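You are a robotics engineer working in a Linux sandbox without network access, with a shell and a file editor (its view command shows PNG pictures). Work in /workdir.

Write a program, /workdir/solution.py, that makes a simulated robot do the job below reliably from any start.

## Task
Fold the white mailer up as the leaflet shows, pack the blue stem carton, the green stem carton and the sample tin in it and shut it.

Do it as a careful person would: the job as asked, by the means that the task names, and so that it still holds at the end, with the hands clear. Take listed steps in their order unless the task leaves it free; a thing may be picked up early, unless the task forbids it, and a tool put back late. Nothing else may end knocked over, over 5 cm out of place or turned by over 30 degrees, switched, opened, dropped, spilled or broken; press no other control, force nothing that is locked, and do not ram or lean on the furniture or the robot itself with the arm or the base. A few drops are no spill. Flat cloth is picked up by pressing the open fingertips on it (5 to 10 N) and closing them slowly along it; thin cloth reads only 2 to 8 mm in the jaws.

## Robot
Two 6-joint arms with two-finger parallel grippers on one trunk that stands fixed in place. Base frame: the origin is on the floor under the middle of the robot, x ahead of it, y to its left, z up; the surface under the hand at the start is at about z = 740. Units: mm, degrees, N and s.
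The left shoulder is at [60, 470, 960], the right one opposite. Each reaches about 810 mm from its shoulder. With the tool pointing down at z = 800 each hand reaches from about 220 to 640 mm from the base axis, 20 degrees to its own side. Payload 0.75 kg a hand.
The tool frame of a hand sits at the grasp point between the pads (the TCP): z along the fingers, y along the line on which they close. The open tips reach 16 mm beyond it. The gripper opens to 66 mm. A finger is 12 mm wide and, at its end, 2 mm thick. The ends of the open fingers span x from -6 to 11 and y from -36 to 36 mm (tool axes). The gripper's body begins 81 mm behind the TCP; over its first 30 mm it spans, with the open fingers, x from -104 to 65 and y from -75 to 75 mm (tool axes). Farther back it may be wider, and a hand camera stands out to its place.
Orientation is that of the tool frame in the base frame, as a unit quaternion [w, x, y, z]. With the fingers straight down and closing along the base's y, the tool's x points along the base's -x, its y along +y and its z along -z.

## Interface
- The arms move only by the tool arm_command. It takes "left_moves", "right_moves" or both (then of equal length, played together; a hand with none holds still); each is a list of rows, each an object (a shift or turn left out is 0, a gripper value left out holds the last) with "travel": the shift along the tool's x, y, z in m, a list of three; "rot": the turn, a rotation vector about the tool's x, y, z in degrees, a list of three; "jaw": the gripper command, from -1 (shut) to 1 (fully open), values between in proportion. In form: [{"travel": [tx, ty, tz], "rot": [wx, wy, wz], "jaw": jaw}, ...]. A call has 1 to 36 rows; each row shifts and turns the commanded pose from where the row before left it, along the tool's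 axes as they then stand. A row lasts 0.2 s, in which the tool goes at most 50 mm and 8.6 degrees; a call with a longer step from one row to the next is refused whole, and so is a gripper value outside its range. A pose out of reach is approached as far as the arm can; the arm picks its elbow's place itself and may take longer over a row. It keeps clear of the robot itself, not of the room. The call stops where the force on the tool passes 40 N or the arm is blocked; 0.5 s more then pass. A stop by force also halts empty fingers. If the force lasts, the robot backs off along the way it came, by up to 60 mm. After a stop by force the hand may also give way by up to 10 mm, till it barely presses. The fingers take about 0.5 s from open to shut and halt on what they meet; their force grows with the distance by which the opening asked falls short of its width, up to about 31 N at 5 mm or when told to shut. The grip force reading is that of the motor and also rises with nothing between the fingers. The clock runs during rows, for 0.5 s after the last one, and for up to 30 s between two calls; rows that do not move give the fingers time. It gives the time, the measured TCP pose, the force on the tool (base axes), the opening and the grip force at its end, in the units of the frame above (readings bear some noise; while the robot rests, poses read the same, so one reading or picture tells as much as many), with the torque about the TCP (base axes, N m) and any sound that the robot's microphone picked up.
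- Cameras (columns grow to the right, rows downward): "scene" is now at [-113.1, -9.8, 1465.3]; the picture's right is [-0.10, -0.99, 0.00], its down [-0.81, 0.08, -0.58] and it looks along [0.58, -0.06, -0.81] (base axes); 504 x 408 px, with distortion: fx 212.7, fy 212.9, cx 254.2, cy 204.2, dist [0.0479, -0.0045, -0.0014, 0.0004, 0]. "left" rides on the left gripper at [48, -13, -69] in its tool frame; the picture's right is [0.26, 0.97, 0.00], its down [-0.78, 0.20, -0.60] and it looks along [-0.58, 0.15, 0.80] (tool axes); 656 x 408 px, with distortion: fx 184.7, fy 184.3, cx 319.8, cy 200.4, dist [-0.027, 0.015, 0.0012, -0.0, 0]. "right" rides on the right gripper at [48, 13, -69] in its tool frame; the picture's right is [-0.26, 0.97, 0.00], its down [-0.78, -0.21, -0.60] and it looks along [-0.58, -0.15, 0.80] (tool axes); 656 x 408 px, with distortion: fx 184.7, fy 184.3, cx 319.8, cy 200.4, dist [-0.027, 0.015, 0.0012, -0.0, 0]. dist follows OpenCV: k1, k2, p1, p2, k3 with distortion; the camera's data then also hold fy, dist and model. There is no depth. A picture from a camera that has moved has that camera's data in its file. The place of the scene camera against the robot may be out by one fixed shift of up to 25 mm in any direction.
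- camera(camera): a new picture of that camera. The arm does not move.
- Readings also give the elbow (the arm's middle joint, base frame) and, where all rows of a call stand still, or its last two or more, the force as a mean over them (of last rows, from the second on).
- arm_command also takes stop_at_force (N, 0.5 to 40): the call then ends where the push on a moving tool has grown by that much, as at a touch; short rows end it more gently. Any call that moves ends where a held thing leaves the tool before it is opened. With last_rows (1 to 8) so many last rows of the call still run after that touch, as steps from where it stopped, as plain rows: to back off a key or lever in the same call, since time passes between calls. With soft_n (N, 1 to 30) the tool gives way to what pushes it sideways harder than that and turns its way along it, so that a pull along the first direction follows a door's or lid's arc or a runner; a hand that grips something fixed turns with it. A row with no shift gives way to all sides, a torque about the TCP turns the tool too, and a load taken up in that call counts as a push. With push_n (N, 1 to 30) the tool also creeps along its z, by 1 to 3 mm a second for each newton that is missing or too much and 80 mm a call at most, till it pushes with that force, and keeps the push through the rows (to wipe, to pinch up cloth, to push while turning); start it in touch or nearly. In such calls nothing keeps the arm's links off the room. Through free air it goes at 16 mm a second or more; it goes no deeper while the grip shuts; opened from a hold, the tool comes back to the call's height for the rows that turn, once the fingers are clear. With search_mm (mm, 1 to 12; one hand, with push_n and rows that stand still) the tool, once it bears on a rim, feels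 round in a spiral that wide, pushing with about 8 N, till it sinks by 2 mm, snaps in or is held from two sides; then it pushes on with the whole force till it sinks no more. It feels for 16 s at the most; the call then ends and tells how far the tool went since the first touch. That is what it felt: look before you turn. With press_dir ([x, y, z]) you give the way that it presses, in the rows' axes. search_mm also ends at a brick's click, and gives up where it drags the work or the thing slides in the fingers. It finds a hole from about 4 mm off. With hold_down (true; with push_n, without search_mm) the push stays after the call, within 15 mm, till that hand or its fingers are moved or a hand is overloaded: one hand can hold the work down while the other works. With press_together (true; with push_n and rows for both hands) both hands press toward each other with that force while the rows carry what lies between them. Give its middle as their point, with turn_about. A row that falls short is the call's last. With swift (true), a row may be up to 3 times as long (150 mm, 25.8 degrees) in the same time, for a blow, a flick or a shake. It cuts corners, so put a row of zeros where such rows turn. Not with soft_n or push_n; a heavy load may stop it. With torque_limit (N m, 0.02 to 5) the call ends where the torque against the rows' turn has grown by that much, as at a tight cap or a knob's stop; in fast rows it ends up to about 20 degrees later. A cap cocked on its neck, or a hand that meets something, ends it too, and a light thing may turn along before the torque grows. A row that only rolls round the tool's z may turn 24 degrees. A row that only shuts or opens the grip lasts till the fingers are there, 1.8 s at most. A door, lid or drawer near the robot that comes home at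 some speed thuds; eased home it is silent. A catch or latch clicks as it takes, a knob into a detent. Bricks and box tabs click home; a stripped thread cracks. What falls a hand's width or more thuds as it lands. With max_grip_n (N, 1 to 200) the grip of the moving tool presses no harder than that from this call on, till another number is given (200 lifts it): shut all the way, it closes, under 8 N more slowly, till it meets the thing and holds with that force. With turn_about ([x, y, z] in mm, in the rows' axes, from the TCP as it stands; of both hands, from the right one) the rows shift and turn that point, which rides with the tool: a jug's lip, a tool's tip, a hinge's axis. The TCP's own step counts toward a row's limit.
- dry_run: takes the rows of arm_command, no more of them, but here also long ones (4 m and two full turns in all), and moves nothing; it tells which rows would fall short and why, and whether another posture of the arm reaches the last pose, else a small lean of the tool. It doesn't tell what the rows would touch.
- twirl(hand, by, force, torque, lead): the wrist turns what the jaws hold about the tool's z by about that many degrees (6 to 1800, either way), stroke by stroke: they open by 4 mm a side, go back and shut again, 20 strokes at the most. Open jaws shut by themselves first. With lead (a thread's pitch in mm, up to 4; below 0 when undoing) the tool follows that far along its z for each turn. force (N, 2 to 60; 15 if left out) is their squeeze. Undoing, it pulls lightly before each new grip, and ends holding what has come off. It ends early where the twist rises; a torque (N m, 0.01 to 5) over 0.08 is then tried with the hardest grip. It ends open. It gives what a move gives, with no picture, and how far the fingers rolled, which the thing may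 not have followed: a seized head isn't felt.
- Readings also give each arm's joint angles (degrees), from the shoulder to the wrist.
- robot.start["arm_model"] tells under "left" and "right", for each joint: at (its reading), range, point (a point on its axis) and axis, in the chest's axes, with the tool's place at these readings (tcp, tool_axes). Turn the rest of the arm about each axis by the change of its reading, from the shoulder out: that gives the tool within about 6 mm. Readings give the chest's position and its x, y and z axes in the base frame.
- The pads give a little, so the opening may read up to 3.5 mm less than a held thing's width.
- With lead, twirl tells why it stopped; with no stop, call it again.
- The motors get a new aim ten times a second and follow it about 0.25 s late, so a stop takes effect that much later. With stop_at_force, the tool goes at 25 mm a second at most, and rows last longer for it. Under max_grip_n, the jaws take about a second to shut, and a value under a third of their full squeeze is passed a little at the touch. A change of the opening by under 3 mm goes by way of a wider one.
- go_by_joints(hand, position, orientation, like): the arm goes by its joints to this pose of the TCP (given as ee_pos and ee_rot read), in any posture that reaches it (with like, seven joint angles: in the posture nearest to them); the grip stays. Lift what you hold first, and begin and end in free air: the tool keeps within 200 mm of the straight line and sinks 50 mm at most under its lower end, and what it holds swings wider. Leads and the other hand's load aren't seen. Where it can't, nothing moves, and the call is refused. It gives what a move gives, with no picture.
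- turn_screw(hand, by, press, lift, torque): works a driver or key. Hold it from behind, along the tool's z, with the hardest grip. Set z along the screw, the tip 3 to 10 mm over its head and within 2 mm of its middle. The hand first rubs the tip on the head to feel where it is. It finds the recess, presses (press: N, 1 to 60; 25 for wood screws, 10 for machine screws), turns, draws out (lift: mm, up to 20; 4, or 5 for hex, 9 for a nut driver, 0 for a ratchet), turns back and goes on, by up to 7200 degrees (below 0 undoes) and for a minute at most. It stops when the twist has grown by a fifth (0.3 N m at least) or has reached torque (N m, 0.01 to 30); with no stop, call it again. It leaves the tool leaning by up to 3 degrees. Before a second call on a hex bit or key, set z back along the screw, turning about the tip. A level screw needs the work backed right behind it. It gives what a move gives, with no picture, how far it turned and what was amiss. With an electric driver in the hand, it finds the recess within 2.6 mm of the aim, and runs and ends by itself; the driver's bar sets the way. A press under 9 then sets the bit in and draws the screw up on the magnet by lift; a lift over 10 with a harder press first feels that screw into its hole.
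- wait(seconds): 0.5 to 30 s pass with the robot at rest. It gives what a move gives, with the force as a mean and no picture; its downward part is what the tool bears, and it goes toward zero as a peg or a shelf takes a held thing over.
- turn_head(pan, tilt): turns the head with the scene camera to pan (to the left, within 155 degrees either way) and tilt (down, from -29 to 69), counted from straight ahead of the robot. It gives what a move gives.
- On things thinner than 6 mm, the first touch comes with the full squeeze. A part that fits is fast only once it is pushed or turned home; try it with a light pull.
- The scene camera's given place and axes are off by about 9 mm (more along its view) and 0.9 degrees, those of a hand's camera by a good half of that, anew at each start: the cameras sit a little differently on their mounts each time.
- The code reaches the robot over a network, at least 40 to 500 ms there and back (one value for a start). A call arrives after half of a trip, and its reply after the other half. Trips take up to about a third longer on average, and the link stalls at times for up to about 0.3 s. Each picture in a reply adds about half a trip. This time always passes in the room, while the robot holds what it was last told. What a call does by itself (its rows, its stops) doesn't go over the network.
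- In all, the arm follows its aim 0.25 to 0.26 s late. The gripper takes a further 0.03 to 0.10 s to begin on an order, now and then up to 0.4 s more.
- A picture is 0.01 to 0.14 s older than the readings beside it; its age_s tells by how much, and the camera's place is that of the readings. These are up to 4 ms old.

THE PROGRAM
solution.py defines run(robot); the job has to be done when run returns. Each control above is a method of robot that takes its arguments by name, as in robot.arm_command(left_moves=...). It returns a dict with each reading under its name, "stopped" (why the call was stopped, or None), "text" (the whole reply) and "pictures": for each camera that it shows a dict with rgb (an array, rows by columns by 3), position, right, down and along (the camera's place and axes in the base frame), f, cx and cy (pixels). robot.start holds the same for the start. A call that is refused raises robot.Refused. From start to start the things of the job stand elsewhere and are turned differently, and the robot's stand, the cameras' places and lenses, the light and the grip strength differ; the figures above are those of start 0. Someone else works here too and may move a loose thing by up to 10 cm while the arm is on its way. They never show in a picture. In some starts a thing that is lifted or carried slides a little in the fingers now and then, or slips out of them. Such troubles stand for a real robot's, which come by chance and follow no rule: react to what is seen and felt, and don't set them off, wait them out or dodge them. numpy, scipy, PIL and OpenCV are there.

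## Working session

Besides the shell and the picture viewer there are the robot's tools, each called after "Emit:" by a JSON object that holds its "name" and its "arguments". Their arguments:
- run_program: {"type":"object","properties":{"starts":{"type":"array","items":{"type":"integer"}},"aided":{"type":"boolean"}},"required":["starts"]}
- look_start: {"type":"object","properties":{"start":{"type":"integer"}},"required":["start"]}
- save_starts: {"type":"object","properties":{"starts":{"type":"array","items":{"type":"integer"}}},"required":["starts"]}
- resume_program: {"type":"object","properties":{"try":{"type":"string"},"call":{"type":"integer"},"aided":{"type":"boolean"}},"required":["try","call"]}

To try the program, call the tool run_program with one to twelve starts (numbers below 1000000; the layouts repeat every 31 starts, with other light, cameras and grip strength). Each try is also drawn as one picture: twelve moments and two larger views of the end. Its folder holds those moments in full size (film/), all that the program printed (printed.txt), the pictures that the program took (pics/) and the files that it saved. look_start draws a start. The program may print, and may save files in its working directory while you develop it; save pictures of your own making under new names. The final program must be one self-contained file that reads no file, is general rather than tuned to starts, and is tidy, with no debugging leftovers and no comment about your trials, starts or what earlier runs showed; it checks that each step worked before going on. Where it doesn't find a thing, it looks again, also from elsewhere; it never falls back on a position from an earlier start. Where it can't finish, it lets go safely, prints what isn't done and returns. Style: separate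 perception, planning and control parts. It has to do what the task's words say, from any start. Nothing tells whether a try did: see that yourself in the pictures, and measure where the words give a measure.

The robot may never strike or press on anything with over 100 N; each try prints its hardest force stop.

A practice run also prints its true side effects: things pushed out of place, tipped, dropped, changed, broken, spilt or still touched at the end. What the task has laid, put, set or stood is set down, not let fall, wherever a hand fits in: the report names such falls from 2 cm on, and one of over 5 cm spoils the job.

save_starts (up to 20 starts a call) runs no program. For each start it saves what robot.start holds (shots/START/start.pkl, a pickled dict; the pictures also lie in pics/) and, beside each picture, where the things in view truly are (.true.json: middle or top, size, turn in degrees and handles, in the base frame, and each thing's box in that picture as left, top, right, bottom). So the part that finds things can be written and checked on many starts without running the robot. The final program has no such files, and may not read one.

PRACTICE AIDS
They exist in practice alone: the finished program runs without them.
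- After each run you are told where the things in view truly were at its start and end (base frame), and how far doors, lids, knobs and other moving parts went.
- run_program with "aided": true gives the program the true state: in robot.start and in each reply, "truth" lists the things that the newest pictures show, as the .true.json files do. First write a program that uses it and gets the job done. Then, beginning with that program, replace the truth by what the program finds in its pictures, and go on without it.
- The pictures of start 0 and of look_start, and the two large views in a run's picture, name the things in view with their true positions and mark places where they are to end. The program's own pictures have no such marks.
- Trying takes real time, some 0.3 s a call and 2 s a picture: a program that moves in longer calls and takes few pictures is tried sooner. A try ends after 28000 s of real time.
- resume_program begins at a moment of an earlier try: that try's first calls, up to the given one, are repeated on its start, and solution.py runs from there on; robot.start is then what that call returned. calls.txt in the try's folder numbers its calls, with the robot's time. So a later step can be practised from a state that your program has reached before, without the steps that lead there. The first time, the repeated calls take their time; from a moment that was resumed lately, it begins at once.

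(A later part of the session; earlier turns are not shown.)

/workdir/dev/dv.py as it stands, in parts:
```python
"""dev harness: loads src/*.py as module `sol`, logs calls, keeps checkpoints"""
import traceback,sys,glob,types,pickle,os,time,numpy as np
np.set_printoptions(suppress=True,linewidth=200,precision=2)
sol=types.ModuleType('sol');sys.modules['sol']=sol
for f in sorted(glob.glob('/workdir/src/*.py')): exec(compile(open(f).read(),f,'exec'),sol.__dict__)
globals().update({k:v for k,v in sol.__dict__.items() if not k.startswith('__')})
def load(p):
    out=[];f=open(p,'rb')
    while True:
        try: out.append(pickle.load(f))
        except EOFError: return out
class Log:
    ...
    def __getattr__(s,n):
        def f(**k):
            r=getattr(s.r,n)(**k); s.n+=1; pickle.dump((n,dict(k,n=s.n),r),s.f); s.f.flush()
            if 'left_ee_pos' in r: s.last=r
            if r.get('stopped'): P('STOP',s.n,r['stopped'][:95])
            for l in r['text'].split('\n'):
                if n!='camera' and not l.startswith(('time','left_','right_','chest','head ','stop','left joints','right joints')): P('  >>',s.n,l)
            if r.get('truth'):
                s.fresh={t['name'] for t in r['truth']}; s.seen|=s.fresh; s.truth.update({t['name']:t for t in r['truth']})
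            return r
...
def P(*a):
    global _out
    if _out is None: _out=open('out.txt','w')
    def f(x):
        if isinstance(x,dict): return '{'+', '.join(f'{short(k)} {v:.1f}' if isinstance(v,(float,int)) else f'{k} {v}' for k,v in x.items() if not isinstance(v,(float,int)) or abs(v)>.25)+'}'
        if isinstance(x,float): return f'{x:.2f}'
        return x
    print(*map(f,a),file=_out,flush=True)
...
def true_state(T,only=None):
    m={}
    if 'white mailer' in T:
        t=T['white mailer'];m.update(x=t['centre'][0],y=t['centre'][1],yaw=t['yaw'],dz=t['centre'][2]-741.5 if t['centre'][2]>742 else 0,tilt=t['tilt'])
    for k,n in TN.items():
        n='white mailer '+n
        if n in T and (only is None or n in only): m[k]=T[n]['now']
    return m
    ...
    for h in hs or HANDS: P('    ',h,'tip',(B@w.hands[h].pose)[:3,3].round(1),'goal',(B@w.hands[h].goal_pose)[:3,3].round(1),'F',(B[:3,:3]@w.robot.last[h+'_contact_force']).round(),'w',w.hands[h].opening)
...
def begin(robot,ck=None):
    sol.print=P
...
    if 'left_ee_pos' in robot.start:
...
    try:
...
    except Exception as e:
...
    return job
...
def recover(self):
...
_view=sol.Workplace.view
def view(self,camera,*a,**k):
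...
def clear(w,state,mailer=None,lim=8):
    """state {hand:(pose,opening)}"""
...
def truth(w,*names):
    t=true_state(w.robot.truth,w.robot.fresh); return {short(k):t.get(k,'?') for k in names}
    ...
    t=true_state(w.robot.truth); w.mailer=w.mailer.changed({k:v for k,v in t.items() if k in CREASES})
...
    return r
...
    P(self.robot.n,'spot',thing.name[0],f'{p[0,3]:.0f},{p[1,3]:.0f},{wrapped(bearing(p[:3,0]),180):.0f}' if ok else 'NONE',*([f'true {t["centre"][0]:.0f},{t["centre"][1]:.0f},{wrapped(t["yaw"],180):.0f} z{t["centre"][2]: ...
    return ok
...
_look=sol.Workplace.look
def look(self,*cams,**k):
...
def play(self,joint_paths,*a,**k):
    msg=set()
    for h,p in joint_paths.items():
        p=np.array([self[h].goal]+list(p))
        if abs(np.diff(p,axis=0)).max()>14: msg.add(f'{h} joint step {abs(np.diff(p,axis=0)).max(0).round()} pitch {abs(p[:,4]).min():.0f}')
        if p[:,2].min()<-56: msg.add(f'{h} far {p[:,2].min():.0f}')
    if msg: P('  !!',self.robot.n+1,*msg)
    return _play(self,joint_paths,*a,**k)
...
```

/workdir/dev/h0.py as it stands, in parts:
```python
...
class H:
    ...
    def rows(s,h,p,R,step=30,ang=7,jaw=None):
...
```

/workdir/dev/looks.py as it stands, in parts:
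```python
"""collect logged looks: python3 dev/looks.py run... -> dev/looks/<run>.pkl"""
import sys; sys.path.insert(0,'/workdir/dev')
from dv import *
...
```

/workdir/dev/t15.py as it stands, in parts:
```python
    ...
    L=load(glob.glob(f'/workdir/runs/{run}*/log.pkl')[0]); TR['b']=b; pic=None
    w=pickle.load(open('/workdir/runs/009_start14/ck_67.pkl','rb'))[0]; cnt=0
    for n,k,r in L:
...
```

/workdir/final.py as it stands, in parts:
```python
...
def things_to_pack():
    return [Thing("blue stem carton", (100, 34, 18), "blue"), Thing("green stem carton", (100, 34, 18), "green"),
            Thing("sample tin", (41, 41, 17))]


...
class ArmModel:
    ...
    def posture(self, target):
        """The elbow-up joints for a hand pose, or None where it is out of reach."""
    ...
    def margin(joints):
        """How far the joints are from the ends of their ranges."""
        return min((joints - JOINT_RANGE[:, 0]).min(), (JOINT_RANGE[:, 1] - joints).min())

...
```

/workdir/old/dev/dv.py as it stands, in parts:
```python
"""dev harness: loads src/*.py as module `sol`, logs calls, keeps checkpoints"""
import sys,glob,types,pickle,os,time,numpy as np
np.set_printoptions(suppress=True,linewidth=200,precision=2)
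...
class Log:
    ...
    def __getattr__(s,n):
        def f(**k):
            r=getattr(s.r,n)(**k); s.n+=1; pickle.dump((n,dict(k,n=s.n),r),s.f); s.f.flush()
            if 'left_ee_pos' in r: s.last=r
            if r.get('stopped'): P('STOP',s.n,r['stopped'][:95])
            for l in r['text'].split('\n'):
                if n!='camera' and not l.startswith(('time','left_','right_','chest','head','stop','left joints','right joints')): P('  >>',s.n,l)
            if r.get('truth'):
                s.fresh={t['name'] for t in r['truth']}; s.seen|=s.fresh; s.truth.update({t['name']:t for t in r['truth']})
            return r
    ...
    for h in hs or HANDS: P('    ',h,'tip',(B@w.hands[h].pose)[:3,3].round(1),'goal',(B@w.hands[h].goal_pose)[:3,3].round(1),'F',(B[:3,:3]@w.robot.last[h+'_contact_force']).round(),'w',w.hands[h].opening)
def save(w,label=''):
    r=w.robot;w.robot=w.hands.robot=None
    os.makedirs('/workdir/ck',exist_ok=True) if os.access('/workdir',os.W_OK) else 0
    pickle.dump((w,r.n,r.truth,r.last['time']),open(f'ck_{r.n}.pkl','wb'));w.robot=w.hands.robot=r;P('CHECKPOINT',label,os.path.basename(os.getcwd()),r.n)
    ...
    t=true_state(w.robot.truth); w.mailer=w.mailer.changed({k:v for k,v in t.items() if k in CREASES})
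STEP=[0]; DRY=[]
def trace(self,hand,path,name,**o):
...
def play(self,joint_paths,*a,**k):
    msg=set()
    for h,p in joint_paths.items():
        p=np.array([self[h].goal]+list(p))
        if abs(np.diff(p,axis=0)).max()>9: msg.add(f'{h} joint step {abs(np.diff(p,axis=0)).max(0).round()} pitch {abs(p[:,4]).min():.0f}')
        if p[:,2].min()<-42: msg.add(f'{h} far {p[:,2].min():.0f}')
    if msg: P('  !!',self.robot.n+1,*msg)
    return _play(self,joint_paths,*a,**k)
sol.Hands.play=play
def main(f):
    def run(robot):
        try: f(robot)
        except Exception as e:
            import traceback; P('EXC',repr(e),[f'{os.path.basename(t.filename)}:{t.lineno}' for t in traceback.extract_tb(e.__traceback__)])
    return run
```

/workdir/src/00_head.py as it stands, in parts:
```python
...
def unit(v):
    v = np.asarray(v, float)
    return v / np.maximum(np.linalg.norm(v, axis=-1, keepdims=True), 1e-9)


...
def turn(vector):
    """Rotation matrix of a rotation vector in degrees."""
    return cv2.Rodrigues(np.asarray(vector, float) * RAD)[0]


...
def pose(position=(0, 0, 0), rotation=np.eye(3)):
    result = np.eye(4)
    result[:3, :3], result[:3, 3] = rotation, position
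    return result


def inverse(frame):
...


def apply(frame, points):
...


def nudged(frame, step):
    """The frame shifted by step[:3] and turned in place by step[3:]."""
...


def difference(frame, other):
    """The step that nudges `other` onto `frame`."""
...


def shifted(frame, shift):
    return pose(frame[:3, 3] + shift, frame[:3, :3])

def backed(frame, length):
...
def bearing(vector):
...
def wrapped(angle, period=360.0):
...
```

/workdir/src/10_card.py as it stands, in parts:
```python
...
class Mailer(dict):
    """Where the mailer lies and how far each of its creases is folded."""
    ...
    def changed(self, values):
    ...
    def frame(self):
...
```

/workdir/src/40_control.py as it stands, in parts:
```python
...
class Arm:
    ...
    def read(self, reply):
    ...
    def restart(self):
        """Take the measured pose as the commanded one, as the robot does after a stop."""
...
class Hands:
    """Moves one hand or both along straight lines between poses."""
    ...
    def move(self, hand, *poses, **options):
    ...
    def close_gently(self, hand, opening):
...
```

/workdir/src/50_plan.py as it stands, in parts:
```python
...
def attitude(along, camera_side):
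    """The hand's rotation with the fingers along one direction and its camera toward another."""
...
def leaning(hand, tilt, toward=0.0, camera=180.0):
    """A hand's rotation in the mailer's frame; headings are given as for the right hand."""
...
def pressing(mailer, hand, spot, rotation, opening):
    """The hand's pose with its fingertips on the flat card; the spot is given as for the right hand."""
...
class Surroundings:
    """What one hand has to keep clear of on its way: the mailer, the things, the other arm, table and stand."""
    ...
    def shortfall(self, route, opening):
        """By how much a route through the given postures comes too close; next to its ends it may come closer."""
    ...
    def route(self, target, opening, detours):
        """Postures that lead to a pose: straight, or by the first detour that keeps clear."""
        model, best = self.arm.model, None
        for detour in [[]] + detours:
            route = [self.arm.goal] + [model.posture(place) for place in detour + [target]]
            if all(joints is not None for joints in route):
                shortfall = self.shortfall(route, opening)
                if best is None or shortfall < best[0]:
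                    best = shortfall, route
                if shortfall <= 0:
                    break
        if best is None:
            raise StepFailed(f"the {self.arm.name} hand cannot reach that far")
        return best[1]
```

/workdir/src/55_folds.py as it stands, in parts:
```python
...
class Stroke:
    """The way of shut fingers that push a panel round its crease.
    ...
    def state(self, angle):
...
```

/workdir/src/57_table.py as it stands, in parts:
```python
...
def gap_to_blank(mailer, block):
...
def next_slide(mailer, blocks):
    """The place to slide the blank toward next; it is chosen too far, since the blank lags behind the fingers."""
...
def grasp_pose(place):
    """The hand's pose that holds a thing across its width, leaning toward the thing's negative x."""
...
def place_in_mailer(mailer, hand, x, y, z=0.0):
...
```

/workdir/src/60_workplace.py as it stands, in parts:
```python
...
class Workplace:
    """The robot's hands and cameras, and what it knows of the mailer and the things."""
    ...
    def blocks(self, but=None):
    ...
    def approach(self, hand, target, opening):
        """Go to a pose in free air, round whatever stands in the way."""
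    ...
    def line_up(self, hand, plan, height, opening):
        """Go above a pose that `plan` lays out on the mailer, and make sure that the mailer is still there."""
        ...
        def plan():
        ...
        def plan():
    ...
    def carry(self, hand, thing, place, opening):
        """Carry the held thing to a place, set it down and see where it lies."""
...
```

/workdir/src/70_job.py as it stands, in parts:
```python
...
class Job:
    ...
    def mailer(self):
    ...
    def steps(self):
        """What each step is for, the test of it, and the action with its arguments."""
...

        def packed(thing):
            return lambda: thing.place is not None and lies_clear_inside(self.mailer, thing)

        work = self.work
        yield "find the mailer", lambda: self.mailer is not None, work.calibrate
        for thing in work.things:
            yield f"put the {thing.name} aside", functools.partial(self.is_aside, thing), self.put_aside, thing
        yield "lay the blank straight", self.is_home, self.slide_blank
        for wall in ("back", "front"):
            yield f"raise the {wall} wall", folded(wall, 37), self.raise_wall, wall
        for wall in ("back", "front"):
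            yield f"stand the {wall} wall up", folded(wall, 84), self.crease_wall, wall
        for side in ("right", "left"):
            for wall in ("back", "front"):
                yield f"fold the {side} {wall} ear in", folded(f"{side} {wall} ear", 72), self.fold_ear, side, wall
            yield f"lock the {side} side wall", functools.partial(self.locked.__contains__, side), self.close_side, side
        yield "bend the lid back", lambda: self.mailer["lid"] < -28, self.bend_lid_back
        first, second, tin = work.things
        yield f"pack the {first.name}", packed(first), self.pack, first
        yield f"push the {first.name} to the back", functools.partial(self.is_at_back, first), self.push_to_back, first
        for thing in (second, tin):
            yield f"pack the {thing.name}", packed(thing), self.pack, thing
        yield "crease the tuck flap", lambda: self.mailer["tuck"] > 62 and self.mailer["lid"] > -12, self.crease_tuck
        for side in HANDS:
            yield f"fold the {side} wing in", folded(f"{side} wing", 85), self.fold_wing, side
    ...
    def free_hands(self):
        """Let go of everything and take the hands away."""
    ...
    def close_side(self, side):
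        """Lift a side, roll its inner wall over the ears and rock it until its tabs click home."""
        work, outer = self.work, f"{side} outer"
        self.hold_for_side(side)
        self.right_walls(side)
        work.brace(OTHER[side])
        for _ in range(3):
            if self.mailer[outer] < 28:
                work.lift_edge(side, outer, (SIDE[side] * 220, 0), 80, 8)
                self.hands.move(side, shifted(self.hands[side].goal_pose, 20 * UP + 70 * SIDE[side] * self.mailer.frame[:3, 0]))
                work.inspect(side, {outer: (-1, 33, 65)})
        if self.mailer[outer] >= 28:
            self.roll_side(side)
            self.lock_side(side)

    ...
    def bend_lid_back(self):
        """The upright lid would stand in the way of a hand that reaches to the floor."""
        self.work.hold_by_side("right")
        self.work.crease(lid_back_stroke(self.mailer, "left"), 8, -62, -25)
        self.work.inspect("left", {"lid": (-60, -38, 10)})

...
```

```bash
cd /workdir && df -h . | tail -1 && du -sh runs && python3 - <<'EOF'
s=open('dev/dv.py').read()
a=s.index('def save(w'); b=s.index('_view=sol')
s=s[:a]+'''def save(job,label=''):
    w=job.work; r=w.robot;w.robot=w.hands.robot=None; t=job.troubles; job.troubles=None
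    pickle.dump((job,r.n,r.truth,label),open(f'ck_{r.n}.pkl','wb'));w.robot=w.hands.robot=r; job.troubles=t
def begin(robot,ck=None):
    sol.print=P
    if ck is None: return sol.Job(Log(robot)),None
    job,n,T,label=pickle.load(open(glob.glob(f'/workdir/runs/{ck[0]}*/ck_{ck[1]}.pkl')[0],'rb')); w=job.work; w.robot=w.hands.robot=Log(robot,n);w.robot.truth=T
    job.troubles=StepFailed,robot.Refused
    if 'left_ee_pos' in robot.start:
        for a in w.hands.arms.values(): a.read(robot.start)
    return job,label
def go(robot,ck=None,until=None,attempts=None):
    job,label=begin(robot,ck); steps=list(job.steps()); r=job.work.robot; t0=time.time()
    if attempts: sol.ATTEMPTS=attempts
    while label and steps[0][0]!=label: steps.pop(0)
    try:
        for what,done,action,*args in steps:
            if until and until in what: save(job,what); P('#',r.n,'UNTIL',what); return job
            def act(*a):
                save(job,what); P('#',r.n,what,f't{r.last.get("time",0):.0f} real{time.time()-t0:.0f}'); action(*a)
            job.do(what,done,act,*args)
        job.free_hands(); P('#',r.n,'ALL DONE',f't{r.last.get("time",0):.0f} real{time.time()-t0:.0f}')
    except Exception as e:
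        P('#',r.n,'EXC',repr(e),[f'{os.path.basename(t.filename)}:{t.lineno}' for t in traceback.extract_tb(e.__traceback__)])
    return job
_recover=sol.Job.recover
def recover(self):
    P('  at',[f'{t.name}:{t.lineno}' for t in traceback.extract_tb(sys.exc_info()[2]) if 'src' in t.filename]); _recover(self)
sol.Job.recover=recover
'''+s[b:]
s=s.replace('import sys,glob','import traceback,sys,glob')
a=s.index('STEP=[0]'); b=s.index('_look=sol')
s=s[:a]+'''_route=sol.Surroundings.route
def route(self,target,opening,detours):
    r=_route(self,target,opening,detours); s=self.shortfall(r,opening)
    if s>4: P('  !! route short',self.arm.name,round(s),len(r))
    return r
sol.Surroundings.route=route
_spot=sol.Workplace.spot
def spot(self,hand,thing,*a):
    ok=_spot(self,hand,thing,*a); t=self.robot.truth.get(thing.name); p=thing.place
    P(self.robot.n,'spot',thing.name[0],f'{p[0,3]:.0f},{p[1,3]:.0f},{wrapped(bearing(p[:3,0]),180):.0f}' if ok else 'NONE',*([f'true {t["centre"][0]:.0f},{t["centre"][1]:.0f},{wrapped(t["yaw"],180):.0f} z{t["centre"][2]:.0f}'+(f' TILT {t["tilt"]}' if t['tilt'] else '')] if t else []))
    return ok
sol.Workplace.spot=spot
'''+s[b:]
s=s.replace("if n!='camera' and not l.startswith(('time','left_','right_','chest','head','stop',","if n!='camera' and not l.startswith(('time','left_','right_','chest','head ','stop',")
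a=s.index('def main(f)')
s=s[:a]
s=s.replace("if p[:,2].min()<-42","if p[:,2].min()<-56").replace(".max()>9: msg",".max()>14: msg")
open('dev/dv.py','w').write(s)
EOF
rm dev/steps.py; cat > dev/dry.py <<'EOF'
"""kinematic dry run of the job: dry.py START [dx dy dyaw]"""
import sys,os,json; sys.path.insert(0,'/workdir/dev'); os.makedirs('/tmp/dry',exist_ok=True); os.chdir('/tmp/dry')
import dv; from dv import *
CHECK=os.environ.get('CHECK','').split(',')
def send(self,rows,**o):
    self.robot.n+=(len(next(iter(rows.values())))+35)//36
    for h,r in rows.items():
        self[h].joints=self[h].goal.copy()
        for x,_ in r:
            if 'jaw' in x: self[h].opening=(x['jaw']+1)*33
    st=[(f.name,f.lineno) for f in traceback.extract_stack() if '70_' in f.filename or '60_' in f.filename]
    if any(n=='lock_side' for n,_ in st): self.clicks+=1
    if any(n in CHECK for n,_ in st):
        c=clear(W,{h:(self[h].pose,self[h].opening if not any(n=='carry' for n,_ in st) else 36) for h in rows},None,3)
        if c: P('     ',st[-1],c)
sol.Hands.send=send; sol.Hands.rest=lambda s,t=0:None; sol.Workplace.view=lambda *a,**k:None
def look(w,*a,expect=None):
    w.robot.n+=len(a); w.mailer=w.mailer.changed({k:v[1] for k,v in (expect or {}).items()})
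    if traceback.extract_stack()[-2].name=='slide_blank':
        n=next_slide(w.mailer,w.blocks()); w.mailer=w.mailer.changed({k:w.mailer[k]+.75*(n[k]-w.mailer[k]) for k in HOME}); P('  slid',{k:w.mailer[k] for k in HOME},[round(gap_to_blank(w.mailer,b)) for b in w.blocks()])
    return type('F',(),dict(confirms=lambda s,n:True,agreement=1))()
sol.Workplace.look=look; sol.Workplace.has_hold_of=lambda *a:True
def spot(w,h,thing,around,floor):
    if thing.place is None: thing.place=sys._getframe(1).f_locals['place']
    return True
sol.Workplace.spot=spot
class R: start={}; Refused=KeyError
W=pickle.load(open('/workdir/runs/009_start14/ck_67.pkl','rb'))[0]
T=json.load(open(f'/workdir/shots/{sys.argv[1]}/pics/000_scene.true.json')); T=T if isinstance(T,list) else T.get('things',T); d={t['name']:t for t in T}
W.things=things_to_pack(); W.holds=dict.fromkeys(HANDS); W.hands.clicks=0
for a in W.hands.arms.values(): a.restart()
for t in W.things: t.place=pose((*d[t.name]['centre'][:2],740),turn(UP*d[t.name]['yaw']))
m=d['white mailer']; W.mailer=Mailer({'x':m['centre'][0],'y':m['centre'][1],'yaw':m['yaw']})
for k,v in zip(HOME,sys.argv[2:]): HOME[k]+=float(v)
job=object.__new__(Job); job.work=W; job.hands=W.hands; job.locked=set(); job.troubles=(); W.robot=W.hands.robot=Log(R,67); sol.print=P
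dv.begin=lambda *a:(job,None); dv.save=lambda *a:None
go(R,until=os.environ.get('UNTIL')); print(open('out.txt').read())
EOF
CHECK=bend_lid_back,pack,push_to_back,crease_tuck,fold_wing python3 dev/dry.py 2 | cut -c1-200
```

```text
/dev/vda        252G  2.2G   79G   3% /
778M	runs
# 67 put the blue stem carton aside t0 real0
# 79 put the sample tin aside t0 real0
# 91 lay the blank straight t0 real1
  slid {x 385.6, y -96.2, yaw -113.8} [59, 65, 68]
  !! 99 right joint step [ 1.  2.  1.  9.  3. 14.] pitch 9
  slid {x 384.3, y -79.2, yaw -101.8} [33, 94, 45]
  slid {x 383.1, y -14.3, yaw -90.7} [38, 155, 105]
# 108 raise the back wall t0 real2
# 136 raise the front wall t0 real3
# 167 stand the back wall up t0 real4
# 192 stand the front wall up t0 real6
# 210 fold the right back ear in t0 real7
# 227 fold the right front ear in t0 real8
# 236 lock the right side wall t0 real8
# 265 fold the left back ear in t0 real10
# 287 fold the left front ear in t0 real17
# 296 lock the left side wall t0 real17
# 325 bend the lid back t0 real18
# 325 EXC StepFailed('the left hand cannot reach that far') ['dv.py:74', '70_job.py:56', 'dv.py:73', '70_job.py:280', '60_workplace.py:229', '60_workplace.py:138', 'dv.py:143', '50_plan.py:169']
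```

```bash
cd /workdir && cat > dev/ed.py <<'EOF'
import glob
def sub(a,b,n=1):
    hits=[p for p in sorted(glob.glob('/workdir/src/*.py')) if a in open(p).read()]
    assert sum(open(p).read().count(a) for p in hits)==n or (n==0 and hits),(hits,a)
    for p in hits: s=open(p).read(); open(p,'w').write(s.replace(a,b))
EOF
cd dev && python3 - <<'EOF'
from ed import sub
sub('''    def joint_path(self''','''    def ease(self, target):
        """How far a pose keeps the arm from its joints' ends, from a straight wrist and from full stretch."""
        joints = self.posture(target)
        return -np.inf if joints is None else min(self.margin(joints), abs(joints[4]), joints[2] + 65)

    def joint_path(self''')
sub('''    outward = unit((spot - shoulder) * (1, 1, 0))
    return pose(spot, attitude(0.33 * outward - UP, -outward))''','''    outward = (spot - shoulder) * (1, 1, 0)
    return pose(spot, attitude(np.interp(np.linalg.norm(outward), (330, 480), (0.1, 0.33)) * unit(outward) - UP, -outward))''')
sub('''def grasp_pose(place):
    """The hand's pose that holds a thing across its width, leaning toward the thing's negative x."""
    return place @ pose(GRASP_HEIGHT * UP, turn(-Y_AXIS * GRASP_LEAN) @ attitude(-UP, -X_AXIS))
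''','''def grasp_pose(model, place):
    """The hand's pose that holds a thing across its width, leaning toward one of its ends."""
    return max((place @ pose(GRASP_HEIGHT * UP, turn(Y_AXIS * lean) @ attitude(-UP, -X_AXIS))
                for lean in (-GRASP_LEAN, GRASP_LEAN)), key=lambda grasp: min(20, model.ease(grasp)))


def handier_way_round(model, start, place, grip):
    """A place as it is or turned end for end, whichever the hand that holds the thing gets to more easily."""
    return max((place, place @ pose(rotation=turn(UP * 180))),
               key=lambda end: min(25, model.ease(end @ grip)) - abs(difference(end, start)[5]) / 20)
''')
sub('''def place_in_mailer(mailer, hand, x, y, z=0.0):
    return mailer.frame @ pose((x, y, HALF_THICK + z), turn(UP * 180 * (hand == "right")))


''','')
sub("gate = place_in_mailer(mailer, hand, SIDE[hand] * 180, 0)","gate = pose(apply(mailer.frame, (SIDE[hand] * 180, 0, 0)), end[:3, :3])")
sub("self.approach(hand, grasp_pose(place), FULL_OPENING)","self.approach(hand, grasp_pose(self.hands[hand].model, place), FULL_OPENING)")
sub("grasp_pose(expected)","grasp_pose(arm.model, expected)")
sub("grasp_pose(thing.place)","grasp_pose(arm.model, thing.place)")
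sub('''        path, thing.place = carrying_path''','''        model = self.hands[hand].model
        grip = inverse(thing.place) @ grasp_pose(model, thing.place)
        place = handier_way_round(model, thing.place, place, grip)
        path, thing.place = carrying_path''')
sub("*map(grasp_pose, part)","*[each @ grip for each in part]")
sub("grasp_pose(shifted(place, 7 * UP))","shifted(place @ grip, 7 * UP)")
sub("grasp_pose(shifted(place, -UP))","shifted(place @ grip, -UP)")
sub('''            place = place_in_mailer(self.mailer, hand, np.clip(x, -20, 20), np.clip(y, 0, 8), first.height)
        else:
            place = place_in_mailer(self.mailer, hand, 0, 2 if thing is first else -8)
        work.carry(hand, thing, place, thing.width + 5)''','''            spot = np.clip(x, -20, 20), np.clip(y, 0, 8), HALF_THICK + first.height
        else:
            spot = 0, 2 if thing is first else -8, HALF_THICK
        work.carry(hand, thing, self.mailer.frame @ pose(spot), thing.width + 5)''')
EOF
cat > t16.py <<'EOF'
from dv import *
W=pickle.load(open('/workdir/runs/050_start14/ck_391.pkl','rb'))[0]; M=W.mailer.changed({'x':390,'y':-10,'yaw':-90}); m=W.hands['left'].model
W.hands['right'].joints=W.hands['right'].model.posture(shifted(pressing(M,'right',(81.5,-18),leaning('right',28,0,180),48),63*UP))
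for L in ((52,-85,200),(45,-90,270),(45,-90,330),(45,-100,0),(35,-90,270),(35,-100,300),(35,-90,240)):
    s=Stroke(M,'left','lid',(30,208),{-55:(20,L[1],L[2]),0:L},{0:0},face=1)
    print(L,[round(max(-99,m.ease(T))) for T in [backed(s.pose(8),65)]+[s.pose(a) for a in (8,0,-30,-62)]],[clear(W,{'left':(s.pose(a),0)},s.state(a),6)[:80] for a in (0,-62)])
EOF
python3 t16.py
```

```text
(52, -85, 200) [-99, -99, 0, 27, 4] ['left joints [ -63.   34.   -6.   60.   46. -172.]; l.f--lid -0; l.f+-lid 0', 'left joints [ -48.   61.  -61.   12.   73. -120.]; l.f--lid 0; l.f+-lid 0']
(45, -90, 270) [40, 33, 32, 23, -99] ['l.f--lid 0; l.f+-lid 0; l.rail-r.cam 23', 'left UNREACHABLE']
(45, -90, 330) [40, 33, 32, 22, -99] ['l.f--lid 0; l.f+-lid 0', 'left UNREACHABLE']
(45, -100, 0) [33, 27, 26, 17, -99] ['l.f--lid 1; l.f+-lid 0; l.mount-r.cam -0', 'left UNREACHABLE']
(35, -90, 270) [39, 32, 31, 21, -99] ['l.f--lid 0; l.f+-lid 0', 'left UNREACHABLE']
(35, -100, 300) [32, 28, 26, 13, -99] ['l.f--lid 0; l.f+-lid 0; l.rail-r.cam 24', 'left UNREACHABLE']
(35, -90, 240) [39, 32, 31, 21, -99] ['l.f--lid 0; l.f+-lid 0', 'left UNREACHABLE']
```

```bash
cd /workdir/dev && python3 - <<'EOF'
from ed import sub
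sub('(30, 208), {-55: (28, -90, 200), 0: (52, -85, 200)}','(55, 203), {-55: (34, -60, 300), 0: (42, -90, 320)}')
EOF
cd .. && CHECK=bend_lid_back,pack,push_to_back,crease_tuck,fold_wing python3 dev/dry.py 1 | cut -c1-170
```

```text
# 67 put the blue stem carton aside t0 real0
# 79 lay the blank straight t0 real0
  slid {x 341.5, y -96.9, yaw -95.2} [98, 99, 84]
  slid {x 365.8, y -46.0, yaw -92.1} [69, 147, 82]
  slid {x 381.9, y -12.2, yaw -90.1} [34, 177, 120]
# 96 raise the back wall t0 real1
# 124 raise the front wall t0 real3
# 155 stand the back wall up t0 real4
# 180 stand the front wall up t0 real6
# 198 fold the right back ear in t0 real7
# 215 fold the right front ear in t0 real8
# 224 lock the right side wall t0 real9
# 253 fold the left back ear in t0 real11
# 275 fold the left front ear in t0 real18
# 284 lock the left side wall t0 real18
# 313 bend the lid back t0 real19
      ('push_round', 220) l.r--lid -2; l.r--tuck -3; l.rail-lid 2; l.rail-tuck -17; l.wrist-tuck -4; l.cam-lid -2; l.cam-Lwing -9
      ('ease_off', 223) l.f--lid -8; l.f--tuck -10; l.f+-lid -1; l.f+-tuck -6; l.r--tuck -8; l.r+-tuck -14
# 321 pack the blue stem carton t0 real26
      ('carry', 298) l.r+-back 2; l.r+-lid 2; l.rail-lid 1
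      ('carry', 299) l.r+-back 2; l.r+-lid 2; l.rail-lid -2
      ('release', 282) l.r+-back 2; l.r+-lid 2; l.rail-lid -2
      ('withdraw', 122) l.r+-back 2; l.r+-lid 2; l.rail-lid 3
# 337 push the blue stem carton to the back t0 real28
# 344 push the blue stem carton to the back t0 real28
# 351 push the blue stem carton to the back t0 real29
# 358 push the blue stem carton to the back t0 real29
# 365 push the blue stem carton to the back t0 real29
# 372 EXC StepFailed('5 attempts were not enough') ['dv.py:74', '70_job.py:61']
```

```bash
cd /workdir/dev && python3 - <<'EOF'
from ed import sub
sub('(55, 203), {-55: (34, -60, 300), 0: (42, -90, 320)}','(55, 200), {-65: (36, -60, 300), 0: (42, -90, 320)}')
sub('"left"), 8, -62, -25)','"left"), 8, -76, -32)')
sub('(-60, -38, 10)','(-70, -46, 10)')
sub('self.mailer["lid"] < -28','self.mailer["lid"] < -37')
sub('if shortfall <= 0:','if shortfall <= 2:')
s=open('dry.py').read().replace("    return True\nsol.Workplace.spot","    if sys._getframe(1).f_code.co_name=='push_to_back': thing.place=w.mailer.frame@pose((0,35,1.5))\n    return True\nsol.Workplace.spot"); open('dry.py','w').write(s)
EOF
cd .. && CHECK=pack,push_to_back,hold_by_front python3 dev/dry.py 7 | tail -n +15 | cut -c1-170; for s in 4 10 16 22 29; do UNTIL=raise python3 dev/dry.py $s | grep -v '^$' | cut -c1-100; done
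```

```text
# 284 lock the left side wall t0 real12
# 313 bend the lid back t0 real14
# 321 pack the blue stem carton t0 real14
      ('pick_up', 269) l.rail-Lwing 3
      ('pick_up', 272) l.rail-Lwing 3
      ('carry', 298) l.r+-back 2; l.r+-lid 2
      ('carry', 299) l.r+-back 2; l.r+-lid 2; l.rail-lid 2
      ('release', 282) l.r+-back 2; l.r+-lid 2; l.rail-lid 2
      ('withdraw', 122) l.r+-back 2; l.r+-lid 2
# 337 push the blue stem carton to the back t0 real16
# 344 pack the green stem carton t0 real16
      ('carry', 298) r.r--front -3
      ('carry', 299) r.r--front -4
      ('release', 282) r.r--front -4
      ('withdraw', 122) r.r--front -1
# 359 pack the sample tin t0 real18
      ('carry', 299) r.r--lid 1
      ('release', 282) r.r--lid 1
# 372 crease the tuck flap t0 real20
      ('hold_by_front', 204) r.f--front 1; r.f+-front -0; r.r--front 2; r.r+-front -0
      ('hold_by_front', 205) r.f--floor 1; r.f--front 1; r.f+-floor -0; r.f+-front -0; r.r--front 2; r.r+-front -0
      ('hold_by_front', 206) r.f--floor 1; r.f--front 1; r.f+-floor -0; r.f+-front -0; r.r--front 2; r.r+-front -0
      ('hold_by_front', 207) r.f--floor 0; r.f--front -1; r.f+-floor 0; r.f+-front -3; r.r--front -1; r.r+-front -3
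# 392 fold the left wing in t0 real21
# 401 fold the right wing in t0 real22
      ('approach', 138) l.rail-tuck -1
      ('hold_by_front', 204) l.f--front -0; l.f+-front 1; l.r--front -0; l.r+-front 2
      ('hold_by_front', 205) l.f--floor 0; l.f--front -0; l.f+-floor 1; l.f+-front 1; l.r--front -0; l.r+-front 2
      ('hold_by_front', 206) l.f--floor 0; l.f--front -0; l.f+-floor 1; l.f+-front 1; l.r--front -0; l.r+-front 2
      ('hold_by_front', 207) l.f--floor 0; l.f--front -3; l.f+-floor 0; l.f+-front -1; l.r--front -3; l.r+-front -1
# 423 shut the lid t0 real24
# 467 ALL DONE t0 real26

# 67 put the blue stem carton aside t0 real0
# 79 lay the blank straight t0 real0
  slid {x 404.4, y -102.1, yaw -102.3} [52, 105, 61]
  slid {x 391.9, y -48.1, yaw -95.1} [50, 146, 120]
  slid {x 383.6, y -12.4, yaw -90.3} [35, 172, 163]
# 96 UNTIL raise the back wall
# 67 put the blue stem carton aside t0 real0
# 79 lay the blank straight t0 real0
  slid {x 354.5, y -82.0, yaw -111.4} [56, 106, 48]
  slid {x 371.2, y -39.8, yaw -98.9} [56, 169, 95]
  slid {x 382.3, y -11.9, yaw -90.6} [35, 200, 126]
# 96 UNTIL raise the back wall
# 67 put the blue stem carton aside t0 real0
# 79 lay the blank straight t0 real0
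  slid {x 366.5, y -54.6, yaw -73.5} [27, 140, 42]
  slid {x 380.0, y -18.0, yaw -87.0} [29, 186, 88]
  slid {x 382.8, y -10.5, yaw -89.8} [32, 194, 97]
# 96 UNTIL raise the back wall
# 67 put the blue stem carton aside t0 real0
# 79 put the sample tin aside t0 real0
# 91 lay the blank straight t0 real1
  slid {x 371.4, y -48.5, yaw -82.5} [44, 92, 67]
  slid {x 382.3, y -12.4, yaw -89.5} [33, 139, 91]
# 103 UNTIL raise the back wall
# 67 put the blue stem carton aside t0 real0
# 79 lay the blank straight t0 real0
  slid {x 403.2, y -70.6, yaw -103.3} [22, 103, 34]
  slid {x 384.3, y -13.8, yaw -90.8} [38, 173, 96]
# 91 UNTIL raise the back wall
```

```bash
cd /workdir/dev && python3 - <<'EOF'
from ed import sub
sub('''        def plan():
            return pressing(self.mailer, hand, (-12, -FLOOR_Y), leaning(hand, 18, 0, 180), 0)
''','''        def plan(tilt=16):
            return pressing(self.mailer, hand, (-12, -FLOOR_Y), turn(X_AXIS * tilt) @ leaning(hand, 18, 0, 180), 0)
''')
sub('''            target = self.line_up(hand, plan, WALL + 30, 22)
            self.holds[hand] = "front wall"
            self.hands.move(hand, shifted(target, 6 * UP))
''','''            tilted, target = self.line_up(hand, plan, WALL + 30, 22), plan(0)
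            self.holds[hand] = "front wall"
            self.hands.move(hand, shifted(tilted, self.mailer.frame[:3, :3] @ (0, 4, 35)), shifted(target, 6 * UP))
''')
sub('''            self.hands.close_gently(hand, 20)
''','''            self.hands.close_gently(hand, 24)
            right, back, _ = self.mailer.frame[:3, :3].T
            self.hands.move(hand, nudged(self.hands[hand].goal_pose, np.r_[4 * back + 35 * UP, 16 * right]))
''')
EOF
cd .. && CHECK=hold_by_front,let_go python3 dev/dry.py 7 | tail -n 22 | cut -c1-170
cat > solution.py <<'EOF'
import sys; sys.path.insert(0,'/workdir/dev')
from dv import *
def run(robot): go(robot,attempts=2)
EOF
```

```text
# 321 pack the blue stem carton t0 real13
# 337 push the blue stem carton to the back t0 real14
# 344 pack the green stem carton t0 real14
# 359 pack the sample tin t0 real15
# 372 crease the tuck flap t0 real16
      ('hold_by_front', 206) r.f--front 1; r.f+-front -0; r.r--front 2; r.r+-front -0
      ('hold_by_front', 207) r.f--floor 1; r.f--front 1; r.f+-floor -0; r.f+-front -0; r.r--front 2; r.r+-front -0
      ('hold_by_front', 208) r.f--floor 1; r.f--front 1; r.f+-floor -0; r.f+-front -0; r.r--front 2; r.r+-front -0
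      ('hold_by_front', 209) r.f--floor 0; r.f--front -1; r.f+-floor 0; r.f+-front -3; r.r--front -1; r.r+-front -3
# 393 fold the left wing in t0 real18
# 402 fold the right wing in t0 real19
      ('let_go', 164) r.f--floor 0; r.f--front -1; r.f+-floor 0; r.f+-front -3; r.r--front -1; r.r+-front -3
      ('let_go', 165) r.f+-floor -0
      ('hold_by_front', 206) l.f--front -0; l.f+-front 1; l.r--front -0; l.r+-front 2
      ('hold_by_front', 207) l.f--floor 0; l.f--front -0; l.f+-floor 1; l.f+-front 1; l.r--front -0; l.r+-front 2
      ('hold_by_front', 208) l.f--floor 0; l.f--front -0; l.f+-floor 1; l.f+-front 1; l.r--front -0; l.r+-front 2
      ('hold_by_front', 209) l.f--floor 0; l.f--front -3; l.f+-floor 0; l.f+-front -1; l.r--front -3; l.r+-front -1
# 425 shut the lid t0 real21
      ('let_go', 164) l.f--floor 0; l.f--front -3; l.f+-floor 0; l.f+-front -1; l.r--front -3; l.r+-front -1
      ('let_go', 165) l.f--floor 0
# 470 ALL DONE t0 real23
```

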